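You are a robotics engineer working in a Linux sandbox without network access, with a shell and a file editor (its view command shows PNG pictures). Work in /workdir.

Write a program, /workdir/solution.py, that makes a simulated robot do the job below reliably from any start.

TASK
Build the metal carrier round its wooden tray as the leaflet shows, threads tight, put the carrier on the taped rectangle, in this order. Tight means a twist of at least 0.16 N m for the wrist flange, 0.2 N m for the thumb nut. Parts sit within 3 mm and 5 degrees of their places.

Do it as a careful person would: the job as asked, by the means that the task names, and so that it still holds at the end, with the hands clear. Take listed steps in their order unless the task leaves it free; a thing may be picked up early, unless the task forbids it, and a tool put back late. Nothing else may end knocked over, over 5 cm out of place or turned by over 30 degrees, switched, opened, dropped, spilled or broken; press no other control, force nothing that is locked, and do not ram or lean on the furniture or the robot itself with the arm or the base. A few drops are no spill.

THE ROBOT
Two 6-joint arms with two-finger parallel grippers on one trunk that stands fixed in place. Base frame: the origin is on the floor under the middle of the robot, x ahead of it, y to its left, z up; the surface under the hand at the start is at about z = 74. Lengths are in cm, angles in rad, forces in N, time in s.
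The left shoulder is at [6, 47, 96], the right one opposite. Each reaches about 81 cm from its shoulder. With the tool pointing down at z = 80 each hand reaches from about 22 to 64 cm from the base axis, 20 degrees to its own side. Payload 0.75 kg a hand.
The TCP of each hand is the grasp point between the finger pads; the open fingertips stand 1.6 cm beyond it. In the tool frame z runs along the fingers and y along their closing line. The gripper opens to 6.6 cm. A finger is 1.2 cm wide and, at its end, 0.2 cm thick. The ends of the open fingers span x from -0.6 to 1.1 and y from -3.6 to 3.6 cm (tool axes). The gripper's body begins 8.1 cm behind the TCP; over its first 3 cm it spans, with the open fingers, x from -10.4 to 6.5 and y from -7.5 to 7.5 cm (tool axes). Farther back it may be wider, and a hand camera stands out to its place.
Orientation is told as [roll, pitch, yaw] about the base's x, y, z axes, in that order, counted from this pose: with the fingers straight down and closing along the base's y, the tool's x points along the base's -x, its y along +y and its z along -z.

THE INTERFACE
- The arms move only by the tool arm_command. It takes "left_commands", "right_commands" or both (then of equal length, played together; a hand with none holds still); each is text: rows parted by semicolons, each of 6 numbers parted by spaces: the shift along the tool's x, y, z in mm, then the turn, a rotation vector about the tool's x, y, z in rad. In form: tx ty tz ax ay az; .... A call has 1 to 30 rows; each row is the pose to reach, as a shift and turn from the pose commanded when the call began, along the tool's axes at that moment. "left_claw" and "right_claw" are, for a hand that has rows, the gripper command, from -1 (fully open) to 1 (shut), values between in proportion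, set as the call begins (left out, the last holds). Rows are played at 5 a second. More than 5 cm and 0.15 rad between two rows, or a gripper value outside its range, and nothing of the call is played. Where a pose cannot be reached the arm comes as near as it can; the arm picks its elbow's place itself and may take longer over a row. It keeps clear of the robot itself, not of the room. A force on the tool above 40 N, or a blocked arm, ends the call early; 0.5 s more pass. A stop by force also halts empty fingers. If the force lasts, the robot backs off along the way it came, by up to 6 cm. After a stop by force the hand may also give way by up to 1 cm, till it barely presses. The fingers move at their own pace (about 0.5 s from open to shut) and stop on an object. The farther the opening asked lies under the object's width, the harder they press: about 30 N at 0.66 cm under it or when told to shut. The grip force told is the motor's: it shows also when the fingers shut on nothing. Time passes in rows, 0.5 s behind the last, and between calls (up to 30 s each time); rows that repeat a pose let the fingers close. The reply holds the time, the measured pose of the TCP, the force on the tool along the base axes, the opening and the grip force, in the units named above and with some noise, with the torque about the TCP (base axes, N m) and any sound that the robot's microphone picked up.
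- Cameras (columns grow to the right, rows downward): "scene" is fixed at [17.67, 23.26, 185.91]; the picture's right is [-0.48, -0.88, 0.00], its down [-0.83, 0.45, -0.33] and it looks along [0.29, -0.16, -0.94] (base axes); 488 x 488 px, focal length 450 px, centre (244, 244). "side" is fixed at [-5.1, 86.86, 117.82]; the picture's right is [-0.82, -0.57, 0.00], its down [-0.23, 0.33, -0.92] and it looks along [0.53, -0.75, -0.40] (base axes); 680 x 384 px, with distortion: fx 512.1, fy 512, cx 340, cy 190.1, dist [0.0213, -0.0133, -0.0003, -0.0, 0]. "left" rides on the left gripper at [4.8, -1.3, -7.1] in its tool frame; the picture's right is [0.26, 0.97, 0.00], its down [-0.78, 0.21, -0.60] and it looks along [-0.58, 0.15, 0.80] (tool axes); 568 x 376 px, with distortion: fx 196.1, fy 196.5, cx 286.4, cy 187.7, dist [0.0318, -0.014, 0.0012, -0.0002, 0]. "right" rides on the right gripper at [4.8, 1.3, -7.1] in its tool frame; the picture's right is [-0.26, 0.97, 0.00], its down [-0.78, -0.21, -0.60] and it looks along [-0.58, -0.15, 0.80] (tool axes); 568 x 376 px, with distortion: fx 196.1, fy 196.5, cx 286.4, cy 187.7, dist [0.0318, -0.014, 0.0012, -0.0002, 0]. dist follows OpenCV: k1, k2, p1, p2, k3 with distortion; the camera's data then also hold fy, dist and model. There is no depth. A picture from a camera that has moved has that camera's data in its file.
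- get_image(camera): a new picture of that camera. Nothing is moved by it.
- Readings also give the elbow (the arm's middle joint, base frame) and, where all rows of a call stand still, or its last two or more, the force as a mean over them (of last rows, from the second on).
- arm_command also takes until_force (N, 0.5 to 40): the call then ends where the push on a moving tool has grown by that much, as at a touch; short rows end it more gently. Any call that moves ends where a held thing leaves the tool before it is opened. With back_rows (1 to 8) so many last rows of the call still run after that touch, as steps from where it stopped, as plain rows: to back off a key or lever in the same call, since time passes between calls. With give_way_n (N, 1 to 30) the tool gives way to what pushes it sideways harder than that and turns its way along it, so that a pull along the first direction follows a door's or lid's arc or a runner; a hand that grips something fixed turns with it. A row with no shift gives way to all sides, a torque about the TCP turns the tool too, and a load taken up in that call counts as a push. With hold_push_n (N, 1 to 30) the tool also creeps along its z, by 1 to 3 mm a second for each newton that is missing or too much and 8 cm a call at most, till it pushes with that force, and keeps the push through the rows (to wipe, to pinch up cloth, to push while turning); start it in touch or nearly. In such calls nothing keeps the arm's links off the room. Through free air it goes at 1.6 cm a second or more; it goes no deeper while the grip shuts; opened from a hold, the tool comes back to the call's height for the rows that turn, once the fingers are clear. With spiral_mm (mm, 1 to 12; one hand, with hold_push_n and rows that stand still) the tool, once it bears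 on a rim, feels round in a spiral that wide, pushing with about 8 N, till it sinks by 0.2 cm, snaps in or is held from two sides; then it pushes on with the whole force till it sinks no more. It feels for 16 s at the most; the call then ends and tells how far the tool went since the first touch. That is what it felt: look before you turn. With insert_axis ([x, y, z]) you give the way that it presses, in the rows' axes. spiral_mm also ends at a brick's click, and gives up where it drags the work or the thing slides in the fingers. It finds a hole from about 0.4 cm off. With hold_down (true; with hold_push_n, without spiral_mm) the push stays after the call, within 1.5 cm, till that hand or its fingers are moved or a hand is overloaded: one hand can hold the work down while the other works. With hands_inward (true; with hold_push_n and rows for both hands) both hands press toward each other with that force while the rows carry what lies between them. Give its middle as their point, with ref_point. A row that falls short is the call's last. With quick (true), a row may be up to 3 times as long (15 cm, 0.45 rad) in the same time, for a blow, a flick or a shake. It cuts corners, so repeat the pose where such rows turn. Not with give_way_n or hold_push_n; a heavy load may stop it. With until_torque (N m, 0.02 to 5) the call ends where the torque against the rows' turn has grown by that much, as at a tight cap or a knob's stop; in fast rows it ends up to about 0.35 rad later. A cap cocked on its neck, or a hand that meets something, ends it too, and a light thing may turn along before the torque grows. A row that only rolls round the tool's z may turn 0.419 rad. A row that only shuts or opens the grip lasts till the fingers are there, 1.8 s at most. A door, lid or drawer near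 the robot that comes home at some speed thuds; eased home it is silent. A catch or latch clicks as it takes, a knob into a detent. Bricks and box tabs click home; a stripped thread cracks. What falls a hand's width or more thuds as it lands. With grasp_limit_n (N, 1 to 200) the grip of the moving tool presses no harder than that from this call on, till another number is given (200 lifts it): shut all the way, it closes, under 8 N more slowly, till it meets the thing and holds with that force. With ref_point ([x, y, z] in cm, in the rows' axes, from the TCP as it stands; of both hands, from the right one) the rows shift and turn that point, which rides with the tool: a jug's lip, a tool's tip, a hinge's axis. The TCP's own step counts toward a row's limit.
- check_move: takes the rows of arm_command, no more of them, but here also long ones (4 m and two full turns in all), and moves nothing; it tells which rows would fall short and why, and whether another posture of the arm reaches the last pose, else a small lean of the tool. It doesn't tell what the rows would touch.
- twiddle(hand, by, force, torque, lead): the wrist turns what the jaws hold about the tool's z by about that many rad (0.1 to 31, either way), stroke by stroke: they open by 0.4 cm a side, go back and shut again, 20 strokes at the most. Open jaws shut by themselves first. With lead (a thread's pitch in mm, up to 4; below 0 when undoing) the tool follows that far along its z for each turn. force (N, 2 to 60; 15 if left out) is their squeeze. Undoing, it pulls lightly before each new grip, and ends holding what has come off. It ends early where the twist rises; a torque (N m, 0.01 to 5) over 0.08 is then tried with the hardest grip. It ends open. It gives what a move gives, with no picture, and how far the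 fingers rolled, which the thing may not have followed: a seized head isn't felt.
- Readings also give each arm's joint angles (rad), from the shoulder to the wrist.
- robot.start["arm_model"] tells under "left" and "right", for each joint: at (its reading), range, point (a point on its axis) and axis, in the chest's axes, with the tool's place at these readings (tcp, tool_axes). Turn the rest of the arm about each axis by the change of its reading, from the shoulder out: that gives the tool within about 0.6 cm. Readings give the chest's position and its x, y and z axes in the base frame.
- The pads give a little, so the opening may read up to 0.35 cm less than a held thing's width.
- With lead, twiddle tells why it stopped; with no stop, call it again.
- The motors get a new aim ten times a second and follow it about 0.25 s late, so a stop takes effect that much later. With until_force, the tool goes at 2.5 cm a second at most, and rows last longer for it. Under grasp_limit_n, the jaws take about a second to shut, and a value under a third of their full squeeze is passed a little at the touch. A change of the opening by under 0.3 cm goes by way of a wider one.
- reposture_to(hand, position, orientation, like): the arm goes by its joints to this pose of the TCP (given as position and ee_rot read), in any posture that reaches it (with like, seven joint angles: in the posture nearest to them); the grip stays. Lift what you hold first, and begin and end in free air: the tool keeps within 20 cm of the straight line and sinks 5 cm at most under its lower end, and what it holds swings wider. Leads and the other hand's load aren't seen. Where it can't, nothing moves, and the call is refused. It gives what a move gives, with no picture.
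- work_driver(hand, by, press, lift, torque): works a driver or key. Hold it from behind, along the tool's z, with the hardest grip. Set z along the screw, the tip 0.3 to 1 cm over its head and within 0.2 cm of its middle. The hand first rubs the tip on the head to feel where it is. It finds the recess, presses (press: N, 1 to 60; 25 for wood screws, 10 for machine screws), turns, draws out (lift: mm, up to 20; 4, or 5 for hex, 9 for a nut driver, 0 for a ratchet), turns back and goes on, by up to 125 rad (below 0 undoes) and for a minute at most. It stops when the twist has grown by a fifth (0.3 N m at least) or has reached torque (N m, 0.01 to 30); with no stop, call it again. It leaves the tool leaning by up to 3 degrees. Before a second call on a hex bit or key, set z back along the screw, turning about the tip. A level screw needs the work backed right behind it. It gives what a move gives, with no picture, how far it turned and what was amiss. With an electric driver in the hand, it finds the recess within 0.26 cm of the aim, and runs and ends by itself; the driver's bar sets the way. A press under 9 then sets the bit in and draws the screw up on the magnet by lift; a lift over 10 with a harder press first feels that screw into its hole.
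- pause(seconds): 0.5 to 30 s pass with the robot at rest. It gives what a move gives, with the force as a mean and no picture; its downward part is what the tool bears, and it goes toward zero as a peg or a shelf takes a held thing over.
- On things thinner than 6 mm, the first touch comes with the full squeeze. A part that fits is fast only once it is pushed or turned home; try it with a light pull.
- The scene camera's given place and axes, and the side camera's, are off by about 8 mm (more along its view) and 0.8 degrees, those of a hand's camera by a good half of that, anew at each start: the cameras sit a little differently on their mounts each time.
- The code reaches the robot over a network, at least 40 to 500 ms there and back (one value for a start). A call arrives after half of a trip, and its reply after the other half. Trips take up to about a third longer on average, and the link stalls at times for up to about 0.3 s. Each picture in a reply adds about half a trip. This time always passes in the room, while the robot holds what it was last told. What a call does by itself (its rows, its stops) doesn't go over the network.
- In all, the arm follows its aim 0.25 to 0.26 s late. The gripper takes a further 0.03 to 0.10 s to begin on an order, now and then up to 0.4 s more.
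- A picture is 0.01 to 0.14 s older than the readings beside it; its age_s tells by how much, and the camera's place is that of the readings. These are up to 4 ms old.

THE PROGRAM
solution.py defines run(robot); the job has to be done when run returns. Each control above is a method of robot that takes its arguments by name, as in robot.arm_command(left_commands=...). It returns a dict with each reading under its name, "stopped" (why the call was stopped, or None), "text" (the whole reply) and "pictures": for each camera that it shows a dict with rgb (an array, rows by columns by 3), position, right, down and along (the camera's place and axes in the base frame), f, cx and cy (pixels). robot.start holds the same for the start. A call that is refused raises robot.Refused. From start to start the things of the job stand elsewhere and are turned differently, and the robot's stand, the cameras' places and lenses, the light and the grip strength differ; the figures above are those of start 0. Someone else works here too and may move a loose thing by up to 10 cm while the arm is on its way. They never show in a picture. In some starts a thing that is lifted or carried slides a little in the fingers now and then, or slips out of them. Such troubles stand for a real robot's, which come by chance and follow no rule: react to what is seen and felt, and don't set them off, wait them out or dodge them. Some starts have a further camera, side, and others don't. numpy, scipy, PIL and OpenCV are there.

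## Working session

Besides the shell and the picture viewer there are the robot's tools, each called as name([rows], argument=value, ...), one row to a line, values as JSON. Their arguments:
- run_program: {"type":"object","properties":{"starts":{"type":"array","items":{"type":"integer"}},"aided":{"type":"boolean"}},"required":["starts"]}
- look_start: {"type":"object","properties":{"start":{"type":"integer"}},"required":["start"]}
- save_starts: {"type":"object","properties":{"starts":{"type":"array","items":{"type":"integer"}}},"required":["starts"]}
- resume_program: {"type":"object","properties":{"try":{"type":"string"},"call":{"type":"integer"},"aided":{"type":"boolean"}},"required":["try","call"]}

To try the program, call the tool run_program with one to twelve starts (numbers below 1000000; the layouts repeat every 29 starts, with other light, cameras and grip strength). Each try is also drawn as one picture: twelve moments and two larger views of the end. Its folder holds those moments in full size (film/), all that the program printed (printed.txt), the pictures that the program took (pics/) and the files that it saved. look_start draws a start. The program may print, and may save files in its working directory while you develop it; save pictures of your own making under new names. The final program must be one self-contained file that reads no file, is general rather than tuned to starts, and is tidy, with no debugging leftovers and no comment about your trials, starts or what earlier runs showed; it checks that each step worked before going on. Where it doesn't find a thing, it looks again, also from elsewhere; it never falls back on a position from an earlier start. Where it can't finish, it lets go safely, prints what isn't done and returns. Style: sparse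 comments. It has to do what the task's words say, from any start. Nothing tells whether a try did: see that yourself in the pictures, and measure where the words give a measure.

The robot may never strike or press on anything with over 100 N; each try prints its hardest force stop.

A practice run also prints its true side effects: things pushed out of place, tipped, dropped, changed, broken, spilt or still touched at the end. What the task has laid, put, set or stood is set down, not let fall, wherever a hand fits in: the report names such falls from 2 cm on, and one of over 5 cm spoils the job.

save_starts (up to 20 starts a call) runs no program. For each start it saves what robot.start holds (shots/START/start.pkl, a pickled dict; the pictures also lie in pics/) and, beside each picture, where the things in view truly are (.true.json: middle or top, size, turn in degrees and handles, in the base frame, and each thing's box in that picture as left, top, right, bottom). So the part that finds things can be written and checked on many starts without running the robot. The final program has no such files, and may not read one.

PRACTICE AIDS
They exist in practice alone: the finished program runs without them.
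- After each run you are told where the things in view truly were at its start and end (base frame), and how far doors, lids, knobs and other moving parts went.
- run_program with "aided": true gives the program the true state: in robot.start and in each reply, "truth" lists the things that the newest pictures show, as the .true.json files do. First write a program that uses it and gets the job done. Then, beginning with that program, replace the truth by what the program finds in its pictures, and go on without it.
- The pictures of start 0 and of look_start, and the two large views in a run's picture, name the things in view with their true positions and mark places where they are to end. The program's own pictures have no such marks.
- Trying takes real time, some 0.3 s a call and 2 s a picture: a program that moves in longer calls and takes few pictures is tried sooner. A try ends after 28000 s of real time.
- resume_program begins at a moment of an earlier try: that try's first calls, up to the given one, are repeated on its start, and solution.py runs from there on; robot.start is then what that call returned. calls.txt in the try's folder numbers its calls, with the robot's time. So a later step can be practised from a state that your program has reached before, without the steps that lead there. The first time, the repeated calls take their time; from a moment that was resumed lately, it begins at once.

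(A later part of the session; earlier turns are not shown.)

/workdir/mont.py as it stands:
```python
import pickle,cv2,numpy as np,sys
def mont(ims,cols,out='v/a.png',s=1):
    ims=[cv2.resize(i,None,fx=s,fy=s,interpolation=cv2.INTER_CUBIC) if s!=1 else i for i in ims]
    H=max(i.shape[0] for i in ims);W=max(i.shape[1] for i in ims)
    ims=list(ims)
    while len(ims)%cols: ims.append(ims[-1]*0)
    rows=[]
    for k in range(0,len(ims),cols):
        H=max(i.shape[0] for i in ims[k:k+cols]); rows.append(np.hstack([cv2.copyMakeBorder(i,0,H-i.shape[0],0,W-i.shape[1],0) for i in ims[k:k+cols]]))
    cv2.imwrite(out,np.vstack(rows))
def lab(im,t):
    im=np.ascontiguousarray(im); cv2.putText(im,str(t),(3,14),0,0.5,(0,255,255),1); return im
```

```bash
cd /workdir && cat src/k_job.py dv/e5.py dv/log.py dv/hooks.py
```

```text
# ---------------------------------------------------------------- the job

TOP = FRAME + 15.0
SEATED = spread(0.1, 0.1, 0.03, 0.002, 0.002, 0.01)


class Seat:
    """The place of a part on its base; mouth is how far above it the part first meets anything.

    The part's points have to be brought within so much of their places, and the fingers may open to gape there.
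    """

    def __init__(self, base, at, mouth, points, within, gape, yaw=0.0, play=SEATED, watched=False):
        self.base, self.rel, self.mouth, self.within, self.play = base, Pose(at, Rz(yaw)), mouth, within, play
        self.points, self.gape, self.watched, self.thing = np.array(points, float), gape, watched, None

    @property
    def pose(self):
        return self.base.pose @ self.rel

    def nearest(self, thing, pose):
        """The seated pose that is nearest to a pose of the thing."""
        rel = self.pose.inv @ pose
        if thing.name == "cartridge":
            return self.pose @ Pose(R=Rx(np.arctan2(rel.R[2, 1], rel.R[2, 2])))
        return self.pose @ Pose(R=Rz(rel.yaw - (wrap(rel.yaw, thing.period) if thing.period else 0)))

    def miss(self, thing):
        """How a thing lies off the seat, in the seat's axes."""
        return both(self.pose.R.T) @ thing.pose.minus(self.nearest(thing, thing.pose))

    def holds(self, thing):
        miss = self.miss(thing)
        return np.abs(miss[:2]).max() < 0.38 and -0.4 < miss[2] < 0.25 and norm(miss[3:]) < 0.06


class Job(Mover):
    def __init__(self, robot):
        super().__init__(robot)
        self.builder, carrier, head = self.left, self.carrier, self.head
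        self.tray_seat = Seat(carrier, (0, 0, FRAME), 2.1, oblong(7.3, 6, 0), 0.1, 1.2, watched=True)
        self.grooves = [Seat(self.tray, (0, PITCH * (i - 2), 1.35), 1.85, [(-6.8, 0, 0), (6.8, 0, 0)], 0.13,
                             2.8 if i % 4 else 2.3, PI * i, IN_GROOVE) for i in range(5)]
        self.slots = [Seat(carrier, (s * SLOT, 0, FRAME), 2.1, [(0, -6, 0), (0, 6, 0)], 0.09, 1.4,
                           play=spread(0.04, 0.08, 0.03, 0.003, 0.02, 0.005), watched=True) for s in SIDES]
        self.head_seat = Seat(carrier, (0, 0, TOP), ROD_TOP - TOP, [(-ROD, 0, 0), (ROD, 0, 0)], 0.08, 5.2,
                              play=spread(0.05, 0.05, 0.04, 0.01, 0.003, 0.005))
        self.rods = [Seat(head, (s * ROD, 0, 0.68), ROD_TOP - TOP - 0.68, [(0, 0, 0)], 0.08, 3.3) for s in SIDES]
        self.stud = Seat(head, (0, 0, 3.26), 1.34, [(0, 0, 0)], 0.08, 5.6)
        self.nipples = [Seat(head, (s * NIPPLE, 0, 3.16), 1.14, [(0, 0, 0)], 0.08, 3.0) for s in SIDES]
        self.crown = [([head], [self.head_seat]), (self.nuts, self.rods), ([self.flange], [self.stud]),
                      (self.couplers, self.nipples)]

    def prepare(self):
        self.survey()
        for arm in self.arms:
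            self.calibrate(arm, 6)
        for thing in self.missing():
            self.find(thing)
        self.builder = min(self.arms, key=lambda arm: norm(self.pad.pose.p - SHOULDER[arm.name]))
        for thing in self.loose():
            if not any(s.mark is thing.mark and s.eye is not self.scene for s in self.sightings) and not self.confirm(thing):
                self.mistakes.append((thing, thing.pose.p))
                thing.mark = None
                self.find(thing)
        self.find_tips()

    def find_tips(self):
        """Sees which way each cartridge points."""
        unsure = [t for t in self.cartridges if t.base is self.pad]
        for _ in range(5):
            view = self.look(self.pad.pose.p + EZ, 22, 30)
            if view and self.spot(view, self.pad):
                for thing in list(unsure):
                    play = turned(thing.play, self.pad.pose.R)
                    fits = [self.fit(view, thing, pose, 2 * play) for pose in thing.pose @ Pose(R=Rz(ENDS))]
                    worse, better = sorted(fits, key=lambda fit: fit.score)
                    if better.part > 0.6 and better.score > max(0.95, worse.score + 0.15):
                        thing.ride(self.pad, thing.home @ Pose(R=Rz(ENDS[fits.index(better)])), thing.play)
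                        unsure.remove(thing)
            if not unsure:
                return
        raise Trouble("the cartridges are not made out")

    def route_to(self, thing, seat, pose=None):
        """Cost and grip of the builder's cheapest way to take a thing straight to a seat."""
        grips = self.usable(self.builder, thing, GRIPS[thing.name], pose or thing.pose)
        grips = grips if thing.period else grips[:1]
        return self.landing(self.builder, thing, grips, seat.pose @ variants(thing), seat.mouth + 1.5, seat.gape)[:2]

    def fetch(self, things, seat):
        """Gets one of the things into the builder's hand, held so that it can go to the seat."""
        for _ in range(4):
            cost, grip, thing = min(((*self.route_to(t, seat), t) for t in things), key=lambda plan: plan[0])
            if cost < (7 if thing.name in FETCHING else np.inf):
                return self.take(self.builder, thing, grip)
            movable = [t for t in things if t.name in FETCHING]
            if not movable:
                break
            thing = min(movable, key=lambda t: norm(t.pose.p - seat.pose.p))
            self.relay(thing, self.builder, lambda pose: self.route_to(thing, seat, pose)[0] < 5.5)
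        if not grip:
            raise Trouble(f"the {things[0].name} cannot be brought to its place")
        self.take(self.builder, thing, grip)

    def bring(self, arm, thing, seat):
        grip = copy.copy(arm.grip)
        grip.held, targets = thing.rel.inv, seat.pose @ variants(thing)
        k = self.landing(arm, thing, grip[None], targets, seat.mouth + 1.5, seat.gape)[2]
        if k is None:
            k = np.argmin(self.effort(arm, targets @ thing.rel.inv, seat.mouth + 1.5))
        self.travel(arm, (targets[k] @ thing.rel.inv).shifted((seat.mouth + 1.5) * EZ))

    def watch(self, arm, thing):
        """Brings the other hand's camera to where it sees a held thing from the side."""
        def rate(sights):
            return 25 * (sights[:, 2] - 0.68) ** 2 + 12 * np.maximum(0.5 - np.abs(sights @ thing.pose.R[:, 0]), 0) * upright

        upright, other = thing in self.plates, self.other(arm)
        other.jaws(OPEN, 2)
        if not self.approach(thing.pose.p + 3 * upright * EZ, 26, 36, [other], 0.6, rate):
            raise Trouble(f"the {other.name} camera cannot be brought to the {thing.name}")

    def sight(self, arm, thing, seat):
        """The tool's pose with the thing seated, by what the cameras show of both."""
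        self.check_hold(arm)
        self.measure([self.picture(eye) for eye in [self.other(arm)] * seat.watched + [arm]], seat.base, thing)
        return seat.nearest(thing, thing.pose) @ thing.rel.inv

    def align(self, arm, thing, seat):
        """Holds a thing just over the mouth of its seat; gives the tool's pose with the thing seated."""
        for _ in range(4):
            goal = self.sight(arm, thing, seat)
            over, points = goal.shifted((seat.mouth + 0.45) * EZ), thing.rel(seat.points)
            miss = over(points) - arm.pose(points)
            if norm(miss[:, :2], axis=1).max() < 0.35 and np.abs(miss[:, 2]).max() < 0.6:
                break
            if norm(miss[:, :2], axis=1).max() > 0.6 or miss[:, 2].max() > 0.3:
                arm.line(over.shifted(0.7 * EZ), 0.8)
            arm.line(over, 0.6)
        for _ in range(3):
            if arm.settle(over, points, seat.within, 0.25, 1):
                break
            arm.line(over.shifted(0.5 * EZ), 0.6)
            arm.line(over, 0.4)
        return goal

    def lower(self, arm, goal, heights):
        """Goes down by stages, feeling round where it is held up; tells whether it got through."""
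        turn = np.linspace(0, 4 * PI, 48)
        round_about = np.c_[np.cos(turn), np.sin(turn), 0 * turn] * np.minimum(0.1 + turn / 50, 4 * PI - turn)[:, None]
        for height in heights:
            aim = goal.shifted(height * EZ)
            arm.line(aim, 0.35, free=False)
            if arm.pose.p[2] > goal.p[2] + max(height, 0) + 0.3:
                arm.follow([joints(arm.name, aim.shifted(round_about))], 0.4, free=False)
                if arm.pose.p[2] > goal.p[2] + max(height, 0) + 0.35:
                    return False
        return True

    def lay(self, arm, thing, seat):
        if seat.watched:
            self.watch(arm, thing)
        for _ in range(5):
            goal = self.align(arm, thing, seat)
            if self.lower(arm, goal, np.linspace(seat.mouth - 0.5, -0.2, 4 if seat.watched else 3)):
                self.sight(arm, thing, seat)
                if seat.holds(thing):
                    return
            arm.rise(goal.p[2] + seat.mouth + 1.0 - arm.pose.p[2], 0.5)
        raise Trouble(f"the {thing.name} does not go into its place")

    def install(self, things, seat, fasten):
        """Takes one of the things to a seat, and sees that it is there."""
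        arm = self.builder
        if not self.holding(arm):
            self.fetch([t for t in things if t.on(self.carrier)] or things, seat)
        thing = self.holding(arm)
        self.bring(arm, thing, seat)
        fasten(arm, thing, seat)
        arm.rest()
        thing.ride(seat.base, seat.base.pose.inv @ thing.pose, 4 * SEATED + seat.play)
        self.let_go(arm, seat.gape, arm.grip.above + 1)
        self.measure([self.picture(eye) for eye in [self.other(arm)] * seat.watched + [arm]], thing)
        if not seat.holds(thing):
            raise Trouble(f"the {thing.name} does not sit right")
        thing.home, thing.play = seat.base.pose.inv @ seat.nearest(thing, thing.pose), seat.play
        seat.thing = thing

    def recover(self, trouble):
        """Frees the hands of what they do not hold, and finds again what has gone astray."""
        for arm in self.arms:
            if arm not in self.parked:
                if not self.holding(arm) and arm.width < 1.2:
                    arm.jaws(1.4)
                if self.room(arm)(arm.angles[None]) < 0.5:
                    arm.rise(2.5)
        if isinstance(trouble, Unseen) and trouble.thing.stack[0].mark and not self.confirm(trouble.thing.stack[0]):
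            trouble.thing.stack[0].lose()
        for thing in self.missing():
            self.find(thing)

    def persist(self, step, *args):
        for _ in range(5):
            try:
                return step(*args)
            except Trouble as trouble:
                self.recover(trouble)
        step(*args)

    def fill(self, things, seats, fasten):
        for seat in seats:
            self.persist(self.install, [t for t in things if all(s.thing is not t for s in seats)], seat, fasten)

    def place_for_tray(self):
        arm, seat = self.builder, self.tray_seat

        def cost(spots):
            grips = self.usable(arm, self.tray, GRIPS["tray"], self.tray.pose)
            seats = spots[:, None] @ seat.rel @ variants(self.tray)
            return np.min([g.cost + arm.strain(seats @ g.held).min(1) for g in grips] + [np.full(len(spots.p), 99)], 0)

        if self.route_to(self.tray, seat)[0] > 8:
            self.shift_carrier(self.station(cost, lambda: self.route_to(self.tray, seat)[0] < 6))

    def framed(self):
        return self.supposing(*zip(self.plates, self.slots), (self.head, self.head_seat))

    def gather(self):
        """Fetches early the parts that the built carrier would cut off."""
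        for things, seats in self.crown:
            for thing in [t for t in things if t.mark]:
                def reached(pose):
                    with self.supposing(*zip(self.plates, self.slots)) if thing is self.head else self.framed():
                        return any(self.usable(arm, thing, kind[thing.name], pose).cost.size
                                   for arm in self.arms for kind in (GRIPS, FETCHING))

                for _ in range(2):
                    if not reached(thing.pose):
                        self.relay(thing, self.builder, reached)

    def place_for_building(self):
        def cost(spots):
            wrists = spots(vec((-ROD, 0, TOP + 5 + WRIST), (ROD, 0, TOP + 5 + WRIST), (0, 0, TOP + 9 + WRIST)))
            reach = norm(wrists - SHOULDER[self.builder.name], axis=2)
            askew = 2 * np.abs(wrap(spots.yaw - self.tape.pose.yaw, PI))
            return np.where(reach.max(1) < 58, ((np.maximum(reach - 51, 0) / 2.5) ** 2).sum(1) + askew, np.inf)

        def suits():
            if not all(self.route_to(thing, seat)[1] for thing, seat in zip(self.cartridges, self.grooves)):
                return False
            with self.supposing():
                for seat in self.slots:
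                    cost, plate = min(((self.route_to(t, seat)[0], t) for t in self.plates if t.on(self.rack)),
                                      key=lambda plan: plan[0])
                    plate.ride(seat.base, seat.rel, seat.play)
                    if cost == np.inf:
                        return False
            with self.framed():
                return self.towing(glide(self.carrier.pose, self.carrier.pose.shifted(8 * unit(self.tape.pose.p - self.carrier.pose.p))))

        self.shift_carrier(self.station(cost, suits))
        self.gather()

    def screw_on(self, arm, thing, seat):
        raise NotImplementedError

    def click_on(self, arm, thing, seat):
        raise NotImplementedError

    def steps(self):
        return [("finding the parts", self.prepare),
                ("room for the tray", lambda: self.persist(self.place_for_tray)),
                ("the tray", lambda: self.fill([self.tray], [self.tray_seat], self.lay)),
                ("room for building", lambda: self.persist(self.place_for_building)),
                ("the cartridges", lambda: self.fill(self.cartridges, self.grooves, self.lay)),
                ("the side plates", lambda: self.fill(self.plates, self.slots, self.lay)),
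                ("the head", lambda: self.fill([self.head], [self.head_seat], self.lay)),
                ("the thumb nuts", lambda: self.fill(self.nuts, self.rods, self.screw_on)),
                ("the flange", lambda: self.fill([self.flange], [self.stud], self.screw_on)),
                ("the couplers", lambda: self.fill(self.couplers, self.nipples, self.click_on)),
                ("the carrier onto the rectangle", lambda: self.persist(self.deliver))]
def peek(B,arm,thing,seat,tag):
    v=B.picture(arm); B.spot(v,seat.base); ok=B.spot(v,thing,least=.05); say('* ',tag,ok,mm(seat.miss(thing)),ff(arm),'tool',fmt(arm.pose),loc(thing))
def screw_on(B,arm,thing,seat):
    goal=B.align(arm,thing,seat); snap(B)
    arm.line(goal.shifted((seat.mouth-.5)*EZ),.3,free=False); peek(B,arm,thing,seat,'lowered')
    arm.play(arm.aim[None][[0,0,0]],hold_push_n=5); arm.guess_aim(arm.told,.5); peek(B,arm,thing,seat,'pushed')
    arm.play(arm.aim[None][[0,0,0]],hold_push_n=8,spiral_mm=3); arm.guess_aim(arm.told,.5); peek(B,arm,thing,seat,'spiral')
    for i in range(5):
        text=arm.twiddle(by=6.3 if i==0 else 25,force=15,torque=.3,lead=1.0)
        arm.rest(); thing.ride(seat.base,seat.base.pose.inv@thing.pose,spread(.1,.1,.3,.01,.01,.01)); peek(B,arm,thing,seat,'twiddled')
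        if 'twist' in text and i and seat.miss(thing)[2]<.2: break
def click_on(B,arm,thing,seat):
    goal=B.align(arm,thing,seat); snap(B)
    arm.line(goal.shifted((seat.mouth-.5)*EZ),.3,free=False); peek(B,arm,thing,seat,'lowered')
    arm.play(arm.aim[None][[0,0,0]],hold_push_n=20,spiral_mm=3); arm.guess_aim(arm.told,.5); peek(B,arm,thing,seat,'spiral')
    arm.line(arm.pose.shifted(.6*EZ),.3,free=False); peek(B,arm,thing,seat,'pulled')
Job.screw_on=screw_on; Job.click_on=click_on
def main(robot):
    s=which(robot); say('start',s)
    B=Job(robot); D.B=B
    if s in (14,16):
        play_steps(B,0,0)
        B.relay(B.head,B.left,lambda T:norm((T.p-SHOULDER['left'])[:2])<48) if norm((B.head.pose.p-SHOULDER['left'])[:2])>52 else None
        for things,seats,how in (([B.flange],[B.stud],B.screw_on),(B.couplers,B.nipples[:1],B.click_on)):
            try: B.install(things,seats[0],how)
            except Trouble as e: B.recover(e)
    else: play_steps(B)
# ---- event log and snapshots
def loc(thing):
    """truth of the thing nearest to the belief, in the true carrier's frame"""
    key={'tray':'tray','plate':'plate','head':'head'}.get(thing.name,thing.name)
    L=tr(key); C=tr('carrier')
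    if not L: return 'T?'
    ref=thing.pose.p if thing.known else thing.last
    t=min(L,key=lambda t:norm(np.array(t.get('centre',t.get('top')))-ref)); c=np.array(t.get('centre',t.get('top')))
    if not C: return 'T%s y%s t%s'%(c,t.get('yaw'),t.get('tilt'))
    C=C[0]; F=flat(*C['centre'][:2],np.radians(C['yaw']))@Pose((0,.7,0))
    return 'T%s y%.0f t%s'%(np.round(F.inv(c),2),(t.get('yaw',0)-C['yaw']+180)%360-180,t.get('tilt'))
def mm(m): return '[%s|%s]'%(' '.join('%.2f'%v for v in m[:3]),' '.join('%.1f'%v for v in np.degrees(m[3:])))
def ff(a): return 'w%.2f F%s'%(a.width,np.round(a.reply[a.name+'_force']))
@wrapm(Hands,'take')
def _(f,B,arm,thing,grip,*a,**k):
    say('* take',arm.name,thing.name,fmt(thing.pose),'lean%.0f skew%.0f cost%.1f'%(np.degrees(np.arcsin(grip.held.R[2,0])),np.degrees(grip.skew),grip.cost))
    r=f(B,arm,thing,grip,*a,**k); say('  taken',ff(arm),'inhand',mm(thing.rel.minus(grip.held.inv)) if thing.period and thing.name!='cartridge' else np.round(thing.rel(grip.held(grip.pad))-grip.pad,2),loc(thing)); return r
@wrapm(Hands,'set_down')
def _(f,B,arm,target,*a,**k):
    t=B.holding(arm); r=f(B,arm,target,*a,**k); say('* set_down',t.name,fmt(target),'->',fmt(t.pose)); return r
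@wrapm(Mover,'drag')
def _(f,B,path,*a,**k):
    s=B.carrier.pose; r=f(B,path,*a,**k); say('* drag',fmt(s),'for',fmt(path[-1]),'->',fmt(B.carrier.pose),[(t['centre'],t['yaw']) for t in tr('carrier')]); return r
@wrapm(Job,'sight')
def _(f,B,arm,thing,seat):
    r=f(B,arm,thing,seat); say('  sight',thing.name,mm(seat.miss(thing)),ff(arm),loc(thing)); return r
@wrapm(Job,'align')
def _(f,B,arm,thing,seat):
    r=f(B,arm,thing,seat); say('  aligned',mm(seat.miss(thing))); return r
@wrapm(Job,'lower')
def _(f,B,arm,goal,*a,**k):
    n=D.n; r=f(B,arm,goal,*a,**k); say('  lower',r,'calls',D.n-n,mm(arm.pose.minus(goal)),ff(arm)); return r
@wrapm(Job,'install')
def _(f,B,things,seat,*a):
    r=f(B,things,seat,*a); say('* installed',seat.thing.name,mm(seat.miss(seat.thing)),loc(seat.thing)); return r
@wrapm(Job,'recover')
def _(f,B,trouble):
    tb=traceback.extract_tb(trouble.__traceback__)
    say('* TROUBLE',trouble,'<'.join(x.name for x in tb[::-1] if x.name not in('_','<lambda>'))[:90]); snap(B); return f(B,trouble)
@wrapm(Arm,'settle')
def _(f,a,goal,*x,**k):
    n=D.n; r=f(a,goal,*x,**k); say('   settle',r,D.n-n,mm(a.pose.minus(goal))); return r
class Pk(pickle.Pickler):
    def persistent_id(s,o):
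        if isinstance(o,Proxy): return 'robot'
        if isinstance(o,type) and globals().get(o.__name__) is o and o.__module__==__name__: return o.__name__
def snap(B):
    for a in B.arms: a.reply={k:v for k,v in a.reply.items() if k not in('pictures','arm_model')}
    with open('snap%04d.pkl'%D.n,'wb') as f: Pk(f).dump(B)
def unsnap(path,robot):
    class Un(pickle.Unpickler):
        def persistent_load(s,p): return robot if p=='robot' else globals()[p]
    B=Un(open(path,'rb')).load(); D.B=B; D.n=int(path[-8:-4]); return B
def which(robot):
    import glob
    for f in glob.glob('/workdir/shots/*/pics/000_scene.json'):
        import json
        if norm(np.array(json.load(open(f))['position'])-robot.start['pictures']['scene']['position'])<.02: return int(f.split('/')[3])
def play_steps(B,first=0,last=99):
    for i,(name,step) in enumerate(B.steps()):
        if first<=i<=last:
            say('* STEP',i,name); i and snap(B); step()


# ======== development hooks
import pickle, time, traceback, copy
np.set_printoptions(precision=3, suppress=True, linewidth=200)
class D: pics=[]; calls=[]; lines=[]; t=0; B=None; truth=None; n=0; cpu=0
def say(*a):
    D.lines.append('[%d %.0fs p%d] '%(D.n,D.t,len(D.pics))+' '.join(str(x) for x in a))
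def PP(T): return None if T is None else (np.array(T.p),np.array(T.R))
def fmt(T): return '(%.2f %.2f %.2f y%.1f t%.1f)'%(*T.p,np.degrees(T.yaw),np.degrees(np.arccos(min(1,abs(T.R[2,2])))))
class Proxy:
    def __init__(s,r): s._r=r; s.start=r.start; s.Refused=r.Refused; D.truth=r.start.get('truth')
    def __getattr__(s,k):
        f=getattr(s._r,k)
        def g(**a):
            D.n+=1
            try: r=f(**a)
            except Exception as e: say('REFUSED',k,str(e)[:300]); raise
            D.t=r.get('time',D.t)
            if r.get('truth'): D.truth=r['truth']
            D.calls.append((k,{x:y for x,y in a.items()},{x:y for x,y in r.items() if x not in('pictures','arm_model')}))
            if k=='get_image': D.last=dict(r['pictures'][a['camera']]); D.last['truth']=r.get('truth')
            else:
                keys=('time:','left_','right_','chest','left joints','right joints')
                extra=[l for l in r['text'].split('\n') if l and not l.startswith(keys)]
                if extra: say('  <%s>'%k,' | '.join(extra)[:500])
            return r
        return g
def state(B): return [(t.name,PP(t.pose)) if t.known else (t.name,None) for t in B.things]
def wrapm(cls,name):
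    def deco(h):
        f=getattr(cls,name); setattr(cls,name,lambda self,*a,**k:h(f,self,*a,**k))
    return deco
@wrapm(Bench,'picture')
def _(f,B,eye):
    v=f(B,eye); D.B=B; p=D.last; p.update(cam=eye.name,q=v.q.copy(),width=getattr(eye,'width',0),n=D.n,t=D.t,fits=[],x=eye.x.copy(),mount=PP(eye.mount),state=state(B))
    p['rgb']=cv2.imencode('.png',p['rgb'])[1]; v.rec=p; v.i=len(D.pics); D.pics.append(p); return v
@wrapm(Bench,'fit')
def _(f,B,view,thing,pose,cov,whole=False):
    r=f(B,view,thing,pose,cov,whole)
    if not whole:
        d=r.pose.minus(pose)
        view.rec['fits'].append(dict(i=B.things.index(thing),rel=PP(r.rel),guess=PP(pose),share=r.share,tint=r.tint,part=r.part,info=getattr(r,'info',None),held=thing.base is view.eye))
        say('   fit pic',view.i,view.eye.name,thing.name,'sh%.2f ti%.2f pa%.2f off%.1f'%(r.share,r.tint,r.part,getattr(r,'off',0)),'d',np.round(d[:3],2),np.round(np.degrees(d[3:]),1))
    return r
@wrapm(Bench,'hunt')
def _(f,B,view,thing,*a,**k):
    r=f(B,view,thing,*a,**k); say('hunt',view.i,thing.name,fmt(thing.pose) if r else 'NO',k); return r
def dump():
    B=D.B
    out=dict(pics=D.pics,calls=D.calls)
    if B:
        out['x']={e.name:e.x for e in B.arms+[B.scene]}; out['state']=state(B)
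        ids={}
        out['sight']=[dict(eye=s.eye.name,q=s.q,mark=None if s.mark is None else ids.setdefault(id(s.mark),len(ids)),pose=s.mark and PP(s.mark.pose),rel=PP(s.rel),W=s.weight,miss=s.miss) for s in B.sightings]
        for a in B.arms: say(a.name,'x',np.round(np.degrees(a.x[:6]),2),np.round(a.x[6:9],2),np.round(np.degrees(a.x[9:]),2),'stick',np.round(a.stick*1000,1))
    pickle.dump(out,open('data.pkl','wb')); open('log.txt','w').write('\n'.join(D.lines)+'\n')
def tr(name): return [t for t in D.truth if name in t['name']]
def devrun(main,robot):
    t0=time.time(); c0=time.process_time()
    try: main(Proxy(robot))
    except Exception: say(traceback.format_exc()); print(traceback.format_exc()[-600:])
    say('real %.0f cpu %.0f'%(time.time()-t0,time.process_time()-c0)); print(D.lines[-1]); dump()
```

```bash
cd /workdir && cat dry.py build.py ba.py lay.py t5.py | head -420
```

```text
# kinematic dry run of the planners on the true layouts
from dev import *
import lay,ba,traceback
from lay import layout,panel,put,uv
def dry(s,verbose=False,jitter=0,seed=0):
    st=start(s); L=layout(s); log_=[]; rs=np.random.default_rng(seed)
    class R: start=st; Refused=ValueError
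    B=Job(R()); rect=L['rectangle'][0]; x,y=rect.p[:2]
    B.table=vec((x-15.3,y-31),(x+55.5,y-31),(x+55.5,y+97),(x-15.3,y+97))
    cnt={}
    for t in B.things:
        if t.name in L:
            T=L[t.name][cnt.get(t.name,0)]; cnt[t.name]=cnt.get(t.name,0)+1
            if t.name=='pad' and T.R[1,0]>0: T=T@Pose(R=Rz(PI))
            t.stand(T)
    B.leaflet.stand(flat(x+36,y+30,0))
    if jitter:
        t=B.loose()[rs.integers(6)]; sp=B.free_spots(t); d=norm(sp.p-t.pose.p,axis=1); sp=sp[(d<10)&(d>4)]
        if len(sp.p): t.stand(sp[rs.integers(len(sp.p))])
    stat=dict(rows=0,maxs=0)
    for a in B.arms:
        a.cov=a.cov*1e-3
        a.learn=lambda:None
        def play(aims,opening=None,a=a,**o):
            stat['rows']+=len(aims.p)+2.5; a.aim=aims[-1]
            if opening is not None: a.width=opening if opening>0 else a.pending
            return True
        def follow(legs,step=3.2,free=True,a=a,f=a.follow,**o):
            assert all(np.isfinite(l).all() for l in legs); f(legs,step,False); a.q=legs[-1][-1]; stat['maxs']=max(stat['maxs'],stretch(a.name,chain(a.name,np.vstack(legs))[0]).max()); return True
        a.play=play; a.follow=follow
    def come_to(arm,thing,grip,f=B.come_to):
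        arm.pending=grip.width; R=grip.held.R
        log_.append('%s:%s%s%s'%(arm.name[0].upper(),thing.name[:4],'/%d'%round(np.degrees(np.arcsin(R[2,0]))) if abs(R[2,0])>.01 else '','s%d'%round(np.degrees(grip.skew))+('e%.0f'%abs(grip.pose(grip.pad)[1])) if grip.skew and thing.name!='carrier' else '')+'(%.0f)'%grip.cost); f(arm,thing,grip)
    B.come_to=come_to; B.picture=lambda e:None; B.spot=B.measure=lambda *a,**k:True; B.review=lambda:None; B.confirm=lambda t:True
    B.screw_on=B.click_on=B.lay; B.prepare=lambda:None
    shots=[]; trails=[]
    def snap(n):
        im=panel(rect,[(t.name,t.pose) for t in B.placed()],'%d %s'%(s,n))
        for T in trails: put(im,*T,col=(0,0,255),fill=False)
        trails.clear(); shots.append(im)
    def sd(arm,target,f=B.set_down): trails.append((B.holding(arm).name,target)); f(arm,target)
    B.set_down=sd
    def rec(tr): log_.append('!'+str(tr)); raise tr
    B.recover=rec
    t0=time.process_time()
    try:
        for n,f in B.steps():
            f(); log_.append('|')
            if n=='room for building': log_.append('S2(%.0f,%.0f,%.0f)'%(*B.carrier.pose.p[:2],np.degrees(B.carrier.pose.yaw)))
            if n in('room for building','the couplers'): snap(n)
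    except Exception as e:
        log_.append('FAIL '+n+' '+repr(e)); snap('fail')
        if not isinstance(e,Trouble) or verbose: traceback.print_exc()
    print(s,'cpu %.0f t %.0f maxs %.1f'%(time.process_time()-t0,stat['rows']*.2,stat['maxs']),' '.join(log_).replace('| |','|'),flush=True)
    return shots,B
if __name__=='__main__':
    from multiprocessing import Pool
    S=[int(a) for a in sys.argv[1:]] or range(29)
    def one(s): return dry(s,len(S)==1)[0]
    with Pool(2) as P: out=P.map(one,S,1)
    mont([i for o in out for i in (o+o)[:2]],4 if len(S)<15 else 6,'v/a.png',1 if len(S)<15 else .8)
import sys,glob
s=''.join(open(f).read() for f in sorted(glob.glob('/workdir/src/[a-l]_*.py')))
if len(sys.argv)>1: s+=open('/workdir/dv/hooks.py').read()+open('/workdir/dv/log.py').read()+open('/workdir/dv/%s.py'%sys.argv[1]).read()+'\n\ndef run(robot):\n    devrun(main,robot)\n'
compile(s,'solution.py','exec'); open('/workdir/solution.py','w').write(s); print(len(s.split('\n')),'lines')
from dev import *
import inspect
from scipy.spatial import cKDTree
MAKE=dict(leaflet=leaflet_shape,rectangle=tape_shape,carrier=carrier_shape,tray=tray_shape,pad=pad_shape,rack=rack_shape,head=head_shape,flange=flange_shape,nut=nut_shape,coupler=coupler_shape,cartridge=cartridge_shape,plate=plate_shape)
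_S={}
def SH(n):
    if n not in _S: _S[n]=MAKE[n]()
    return _S[n]
def loadrun(r):
    d=pickle.load(open(f'/workdir/runs/{r}/data.pkl','rb')); d['run']=r
    return d
def view_of(d,i):
    p=dict(d['pics'][i]); p['rgb']=cv2.imdecode(p['rgb'],1); v=View(p); v.p=p; v.i=i; v.run=d['run']
    x=d['x'][p['cam']] if 0 else p['x']
    m=Pose(*p['mount']).nudged(x[6:])
    v.mount=m
    v.cam=m if p['cam']=='scene' else chain(p['cam'],p['q']+x[:6])[0]@m
    v.fing=[] if p['cam']=='scene' else [(finger_shape(round(p['width'],1)),m.inv,0.12)]
    return v
def others_of(v,skip,rel=None):
    out=list(v.fing)
    fix=Pose() if rel is None else rel@(v.cam.inv@Pose(*v.p['state'][skip][1])).inv
    for j,(n,T) in enumerate(v.p['state']):
        if T is not None and j!=skip and len(SH(n).solids) and norm(T[0]-v.cam.p)<50: out.append((SH(n),fix@v.cam.inv@Pose(*T),0.06))
    return out
def collect(runs,name,far=28,part=.3):
    out=[]
    for r in runs:
        d=loadrun(r)
        for i,p in enumerate(d['pics']):
            fs={f['i']:f for f in p['fits'] if p['state'][f['i']][0]==name and f['part']>part and f['share']>.5 and norm(f['rel'][0])<far}
            if fs and p['cam']!='scene':
                v=view_of(d,i)
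                for f in fs.values():
                    rel=Pose(*f['rel']); out.append([v,rel,others_of(v,f['i'],rel)])
    return out
def dims(make): return {k:p.default for k,p in inspect.signature(make).parameters.items()}
def bundle(items,make,free=None,D=None,sig=(2,1.5,1,1,1),sd=0.3,px=2.5,prior=(.15,.15,.15,.006),fixed=(),zprior=.08):
    D0={**dims(make),**(D or {})}; D=dict(D0); free=[k for k in (free or D) if k not in fixed]; n=len(free); r0=[it[1] for it in items]
    for s in sig:
        sh=make(**D); shs=[make(**{**D,k:D[k]+1e-3}) for k in free]
        H=np.zeros((n+6*len(items),)*2); b=np.zeros(len(H)); rms=[]
        for i,(v,rel,oth) in enumerate(items):
            E=visible(v,sh,rel,oth,px); sl=slice(n+6*i,n+6*i+6)
            R=both(rel.R); pr=R@np.diag([1/.5**2,1/.5**2,1/zprior**2,1/prior[3]**2,1/prior[3]**2,1/.03**2])@R.T
            H[sl,sl]+=pr; b[sl]-=pr@rel.minus(r0[i])
            if len(E)<5: continue
            r,w,J,share=matches(v,E,rel,s); w=w/s**2*.5
            eye=rel.inv.p
            step=round(0.1*1.5**round(np.log(max(px*max(norm(rel.p),9)/v.f[0],0.1)/0.1)/np.log(1.5)),3)
            A=np.zeros((len(E),n+6)); A[:,n:]=J
            for j,s2 in enumerate(shs):
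                E2=s2.edges(eye,step); dd,ix=cKDTree(np.c_[E2[:,:3],E2[:,3:6]*.02]).query(np.c_[E[:,:3],E[:,3:6]*.02])
                d=(E2[ix,:3]-E[:,:3])/1e-3; d[dd>0.005]=0
                A[:,j]=np.sum(J[:,:3]*(d@rel.R.T),1)
            at=np.r_[np.arange(n),n+6*i+np.arange(6)]
            H[np.ix_(at,at)]+=A.T@(A*w[:,None]); b[at]+=A.T@(w*r); rms.append((np.sqrt(w@r**2/w.sum()),share))
        for j,k in enumerate(free): H[j,j]+=1/sd**2; b[j]+=(D0[k]-D[k])/sd**2
        x=np.linalg.solve(H,b)
        for j,k in enumerate(free): D[k]+=x[j]
        for i,it in enumerate(items): it[1]=it[1].nudged(x[n+6*i:n+6*i+6])
    C=np.sqrt(np.diag(np.linalg.inv(H)))
    print(', '.join('%s=%.3f(%.0f)'%(k,D[k],C[j]*1000) for j,k in enumerate(free))); print('rms,share',np.mean(rms,0),len(items))
    return D
def show(items,sh,out='v/a.png',cols=4,W=380,raw=True,gam=1):
    ims=[]
    for v,rel,oth in items:
        E=sh.edges(rel.inv.p,.3); uv=v.project(rel(E[:,:3])); uv=uv[v.inside(uv)]; 
        a=np.maximum(uv.min(0)-6,0).astype(int); b=(uv.max(0)+6).astype(int); s=max(1,int(np.ceil(W/(b-a).max())))
        for items_ in ([[]] if raw else [])+[[(sh,rel)]]:
            im=draw(v,items_,s,(*a,*b),oth,gam=gam); k=W/max(im.shape[:2]); ims.append(lab(cv2.resize(im,None,fx=k,fy=k,interpolation=cv2.INTER_AREA),'%s %d'%(v.run[-3:],v.i)))
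    mont(ims,cols,out)
R6=['006_start%d'%s for s in (0,4,6,28)]
def calls(run,a,b,hand='left',name=None):
    d=loadrun(run)
    for n,(k,args,r) in enumerate(d['calls'],1):
        if a<=n<=b:
            T=[(t.get('centre'),t.get('yaw'),t.get('tilt')) for t in r.get('truth',[]) if name and name in t['name']]
            if T and hand+'_position' in r: T=min(T,key=lambda t:norm(np.array(t[0])-r[hand+'_position']))
            print(n,k[:5],'%.1f'%r.get('time',0),{x[-6:]:(y.count(';')+1 if 'commands' in x else np.round(y,2) if isinstance(y,float) else y) for x,y in args.items()},*[r.get(hand+'_'+x) for x in('position','gripper_width','finger_force','force')],r.get('stopped') or '',T or '')
class FakeRobot:
    Refused=ValueError
def unsnap(run,n):
    class Un(pickle.Unpickler):
        def persistent_load(s,p): return FakeRobot() if p=='robot' else globals().get(p) or getattr(sys.modules['dev'],p)
    return Un(open('/workdir/runs/%s/snap%04d.pkl'%(run,n),'rb')).load()
from dev import *
from tr import truth
import ba
def layout(s):
    """true poses by name"""
    T=truth(s); L={}
    def g(n): return [t for t in T if n in t['name']]
    L['carrier']=[tpose(t) for t in g('carrier')]; L['tray']=[tpose(t) for t in g('tray')]; L['head']=[tpose(t) for t in g('head')]
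    L['nut']=[tpose(t) for t in g('nut')]; L['flange']=[tpose(t) for t in g('flange')]; L['coupler']=[tpose(t) for t in g('coupler')]
    L['rectangle']=[tpose(t) for t in g('rectangle')]
    c=np.array([t['centre'] for t in g('cartridge')]); 
    if len(c)==5:
        d=c[-1]-c[0]; L['pad']=[flat(*c.mean(0)[:2],np.arctan2(d[1],d[0])+PI/2)]
    p=g('plate')
    if len(p)==2: L['rack']=[flat(*np.mean([t['centre'] for t in p],0)[:2],np.radians(p[0]['yaw']))]
    return L
COL=dict(carrier=(160,160,160),tray=(60,140,200),head=(0,0,0),nut=(0,160,255),flange=(200,0,200),coupler=(255,0,0),pad=(70,70,70),rack=(30,80,120))
K=2.6
def uv(p): return np.stack([(72-p[...,1])*K,(92-p[...,0])*K],-1)
def panel(rect,items,label=''):
    im=np.full((int(90*K),int(150*K),3),255,np.uint8)
    if rect is not None:
        x,y=rect.p[:2]; cv2.fillPoly(im,[uv(vec((x-15.5,y-31),(x+55.5,y-31),(x+55.5,y+97),(x-15.5,y+97))).astype(np.int32)],(215,240,215))
        cv2.polylines(im,[uv(rect(oblong(16.5,12.5,0))).astype(np.int32)],True,(0,200,220),2)
    for s in SHOULDER.values():
        for r in (52,68): cv2.circle(im,tuple(uv(s).astype(int)),int(r*K),(150,150,255) if r==52 else (220,200,200),1,cv2.LINE_AA)
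    for n,T in items: put(im,n,T)
    cv2.putText(im,str(label),(3,16),0,.55,(0,0,0),1,cv2.LINE_AA)
    return im
def put(im,n,T,col=None,fill=True):
    if n not in COL: return
    for m,h in ba.SH(n).boxes:
        q=(uv(T(m+oblong(h[0],h[1],0)))*8).astype(np.int32)
        cv2.fillPoly(im,[q],col or COL[n],cv2.LINE_AA,3) if fill else cv2.polylines(im,[q],True,col or COL[n],1,cv2.LINE_AA,3)
    if n=='carrier': cv2.circle(im,tuple(uv(T(vec(0,-10,0))).astype(int)),3,(0,0,255),-1)
if __name__=='__main__':
    ims=[]
    for s in range(29):
        L=layout(s); ims.append(panel(L['rectangle'][0] if L['rectangle'] else None,[(n,T) for n in L for T in L[n]],s))
    mont(ims,4)
from dev import *
from tr import truth
from types import SimpleNamespace as NS
ims=[]
key={'rectangle':'rect','pad':'cartr','rack':'plate'}
for s in map(int,sys.argv[1:]):
    st=start(s); B=Bench(NS(start=st)); v=View(st['pictures']['scene']); v.eye=B.scene; v.q=np.zeros(6); T=truth(s)
    t0=time.time(); out=''
    for th in B.things[:12]:
        F=sorted([f for f in B.candidates(v,th) if f.part>.35],key=lambda f:-f.score)
        tt=np.array([t.get('centre',t.get('top'))[:2] for t in T if key.get(th.name,th.name) in t['name']]).reshape(-1,2)
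        if th.name in('pad','rack'): tt=tt.mean(0,keepdims=True)
        e=lambda f:norm(tt-f.pose.p[:2],axis=1).min() if len(tt) else 0
        out+=' %s:'%th.name[:2]+'/'.join('%d,%d%s'%(100*f.share,100*f.tint,'' if e(f)<4.5 else '!') for f in [F[0]]+[g for g in F if norm((g.pose.p-F[0].pose.p))>3][:1]) if F else ' %s:-'%th.name[:2]
        if F and F[0].score>.7: th.stand(F[0].pose); B.record(v,th.mark,F[0])
    print(s,out,flush=True)
    cam=B.scene.camera(0)[0]
    ims.append(lab(draw(v,[(t.shape,cam.inv@t.pose) for t in B.things if t.known and (t.base is None or t.base.known)],2),s))
mont(ims[:4],2)
```

```bash
cd /workdir && export OMP_NUM_THREADS=1 && (python dry.py 4 2>&1 | tail -25) ; (python dry.py 0 2>&1 | tail -25); cat dev.py | head -60
```

```text
                         ~~~~~~~~~^^^^^^^^^^^^^^^^^^^^^^^^^^^^^^^^^^^^^^^^^
  File "/workdir/src/k_job.py", line 215, in fill
    self.persist(self.install, [t for t in things if all(s.thing is not t for s in seats)], seat, fasten)
    ~~~~~~~~~~~~^^^^^^^^^^^^^^^^^^^^^^^^^^^^^^^^^^^^^^^^^^^^^^^^^^^^^^^^^^^^^^^^^^^^^^^^^^^^^^^^^^^^^^^^^
  File "/workdir/src/k_job.py", line 210, in persist
    self.recover(trouble)
    ~~~~~~~~~~~~^^^^^^^^^
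  File "/workdir/dry.py", line 43, in rec
    def rec(tr): log_.append('!'+str(tr)); raise tr
                                           ^^^^^^^^
  File "/workdir/src/k_job.py", line 208, in persist
    return step(*args)
  File "/workdir/src/k_job.py", line 181, in install
    self.bring(arm, thing, seat)
    ~~~~~~~~~~^^^^^^^^^^^^^^^^^^
  File "/workdir/src/k_job.py", line 114, in bring
    self.travel(arm, (targets[k] @ thing.rel.inv).shifted((seat.mouth + 1.5) * EZ))
    ~~~~~~~~~~~^^^^^^^^^^^^^^^^^^^^^^^^^^^^^^^^^^^^^^^^^^^^^^^^^^^^^^^^^^^^^^^^^^^^
  File "/workdir/src/h_bench.py", line 223, in travel
    self.go(arm, goal, 2.4 if self.holding(arm) else 3.2)
    ~~~~~~~^^^^^^^^^^^^^^^^^^^^^^^^^^^^^^^^^^^^^^^^^^^^^^
  File "/workdir/src/h_bench.py", line 213, in go
    raise Trouble(f"the {arm.name} arm has no free way")
dev.Trouble: the left arm has no free way
4 cpu 8 t 15 maxs 56.5 | L:tray(0) !the left arm has no free way FAIL the tray Trouble('the left arm has no free way')
                               ~~~~~~~~~^^^^^^^^^^^^^^^^^^^^^^^^^^^^^^^^^^^^^^^^^
  File "/workdir/src/k_job.py", line 215, in fill
    self.persist(self.install, [t for t in things if all(s.thing is not t for s in seats)], seat, fasten)
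    ~~~~~~~~~~~~^^^^^^^^^^^^^^^^^^^^^^^^^^^^^^^^^^^^^^^^^^^^^^^^^^^^^^^^^^^^^^^^^^^^^^^^^^^^^^^^^^^^^^^^^
  File "/workdir/src/k_job.py", line 210, in persist
    self.recover(trouble)
    ~~~~~~~~~~~~^^^^^^^^^
  File "/workdir/dry.py", line 43, in rec
    def rec(tr): log_.append('!'+str(tr)); raise tr
                                           ^^^^^^^^
  File "/workdir/src/k_job.py", line 208, in persist
    return step(*args)
  File "/workdir/src/k_job.py", line 181, in install
    self.bring(arm, thing, seat)
    ~~~~~~~~~~^^^^^^^^^^^^^^^^^^
  File "/workdir/src/k_job.py", line 114, in bring
    self.travel(arm, (targets[k] @ thing.rel.inv).shifted((seat.mouth + 1.5) * EZ))
    ~~~~~~~~~~~^^^^^^^^^^^^^^^^^^^^^^^^^^^^^^^^^^^^^^^^^^^^^^^^^^^^^^^^^^^^^^^^^^^^
  File "/workdir/src/h_bench.py", line 223, in travel
    self.go(arm, goal, 2.4 if self.holding(arm) else 3.2)
    ~~~~~~~^^^^^^^^^^^^^^^^^^^^^^^^^^^^^^^^^^^^^^^^^^^^^^
  File "/workdir/src/h_bench.py", line 213, in go
    raise Trouble(f"the {arm.name} arm has no free way")
dev.Trouble: the left arm has no free way
0 cpu 11 t 246 maxs 57.4 | L:tray/45(1) | L:nut/-15(0) L:nut/25(1) L:coup/15(0) L:carr/15(3) | S2(44,26,91) L:cart(0) L:cart(0) L:cart/-15(0) L:cart(0) !the left arm has no free way FAIL the cartridges Trouble('the left arm has no free way')
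import pickle,json,sys,glob,time
for _f in sorted(glob.glob('/workdir/src/[a-k]_*.py')): exec(compile(open(_f).read(),_f,'exec'))
from mont import mont,lab
np.set_printoptions(precision=3,suppress=True,linewidth=200)
def draw(view,items,s=3,crop=None,others=(),col=(0,0,255),gam=1):
    im=cv2.resize(view.rgb[:,:,::-1],None,fx=s,fy=s,interpolation=cv2.INTER_CUBIC); allv=[np.zeros((0,2))]
    if gam!=1: im=(255*(im/255.)**gam).astype(np.uint8)
    for sh,rel in items:
        E=visible(view,sh,rel,[(a,b,-0.02) for a,b in items if b is not rel]+list(others),px=3)
        uv=(view.project(rel(E[:,:3]))+.5)*s-.5; allv.append(uv)
        for u in uv: cv2.circle(im,(int(u[0]*8),int(u[1]*8)),5,col,-1,cv2.LINE_AA,3)
    if isinstance(crop,str):
        uv=np.vstack(allv); a=np.maximum(uv.min(0)-10*s,0).astype(int); b=(uv.max(0)+10*s).astype(int); im=im[a[1]:b[1],a[0]:b[0]]
    elif crop: im=im[crop[1]*s:crop[3]*s,crop[0]*s:crop[2]*s]
    return np.ascontiguousarray(im)
def rectify(view,rel,xr,yr,z,ppc=40,axes=(0,1,2),grid=True):
    xs=np.arange(xr[0],xr[1],1/ppc); ys=np.arange(yr[1],yr[0],-1/ppc)
    P=np.zeros((len(ys),len(xs),3)); P[...,axes[0]]=xs; P[...,axes[1]]=ys[:,None]; P[...,axes[2]]=z
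    uv=view.project(P@rel.R.T+rel.p).astype(np.float32)
    im=cv2.remap(np.ascontiguousarray(view.rgb[:,:,::-1]),uv[...,0],uv[...,1],cv2.INTER_CUBIC)
    if grid:
      for x in range(int(np.ceil(xr[0])),int(xr[1])+1):
        u=int(round((x-xr[0])*ppc)); cv2.putText(im,str(x),(u-6,12),0,.4,(0,255,255),1)
        for y in range(int(np.ceil(yr[0])),int(yr[1])+1):
            v=int(round((yr[1]-y)*ppc)); cv2.drawMarker(im,(u,v),(255,0,255),0,5)
      for y in range(int(np.ceil(yr[0])),int(yr[1])+1): cv2.putText(im,str(y),(0,int((yr[1]-y)*ppc)+4),0,.4,(0,255,255),1)
    return im
def tpose(t):
    T=flat(*t.get('centre',t.get('top'))[:2],np.radians(t['yaw']))
    return T@Pose((0,.7,0)) if t['name']=='carrier' else T
def start(s): return pickle.load(open(f'/workdir/shots/{s}/start.pkl','rb'))
```

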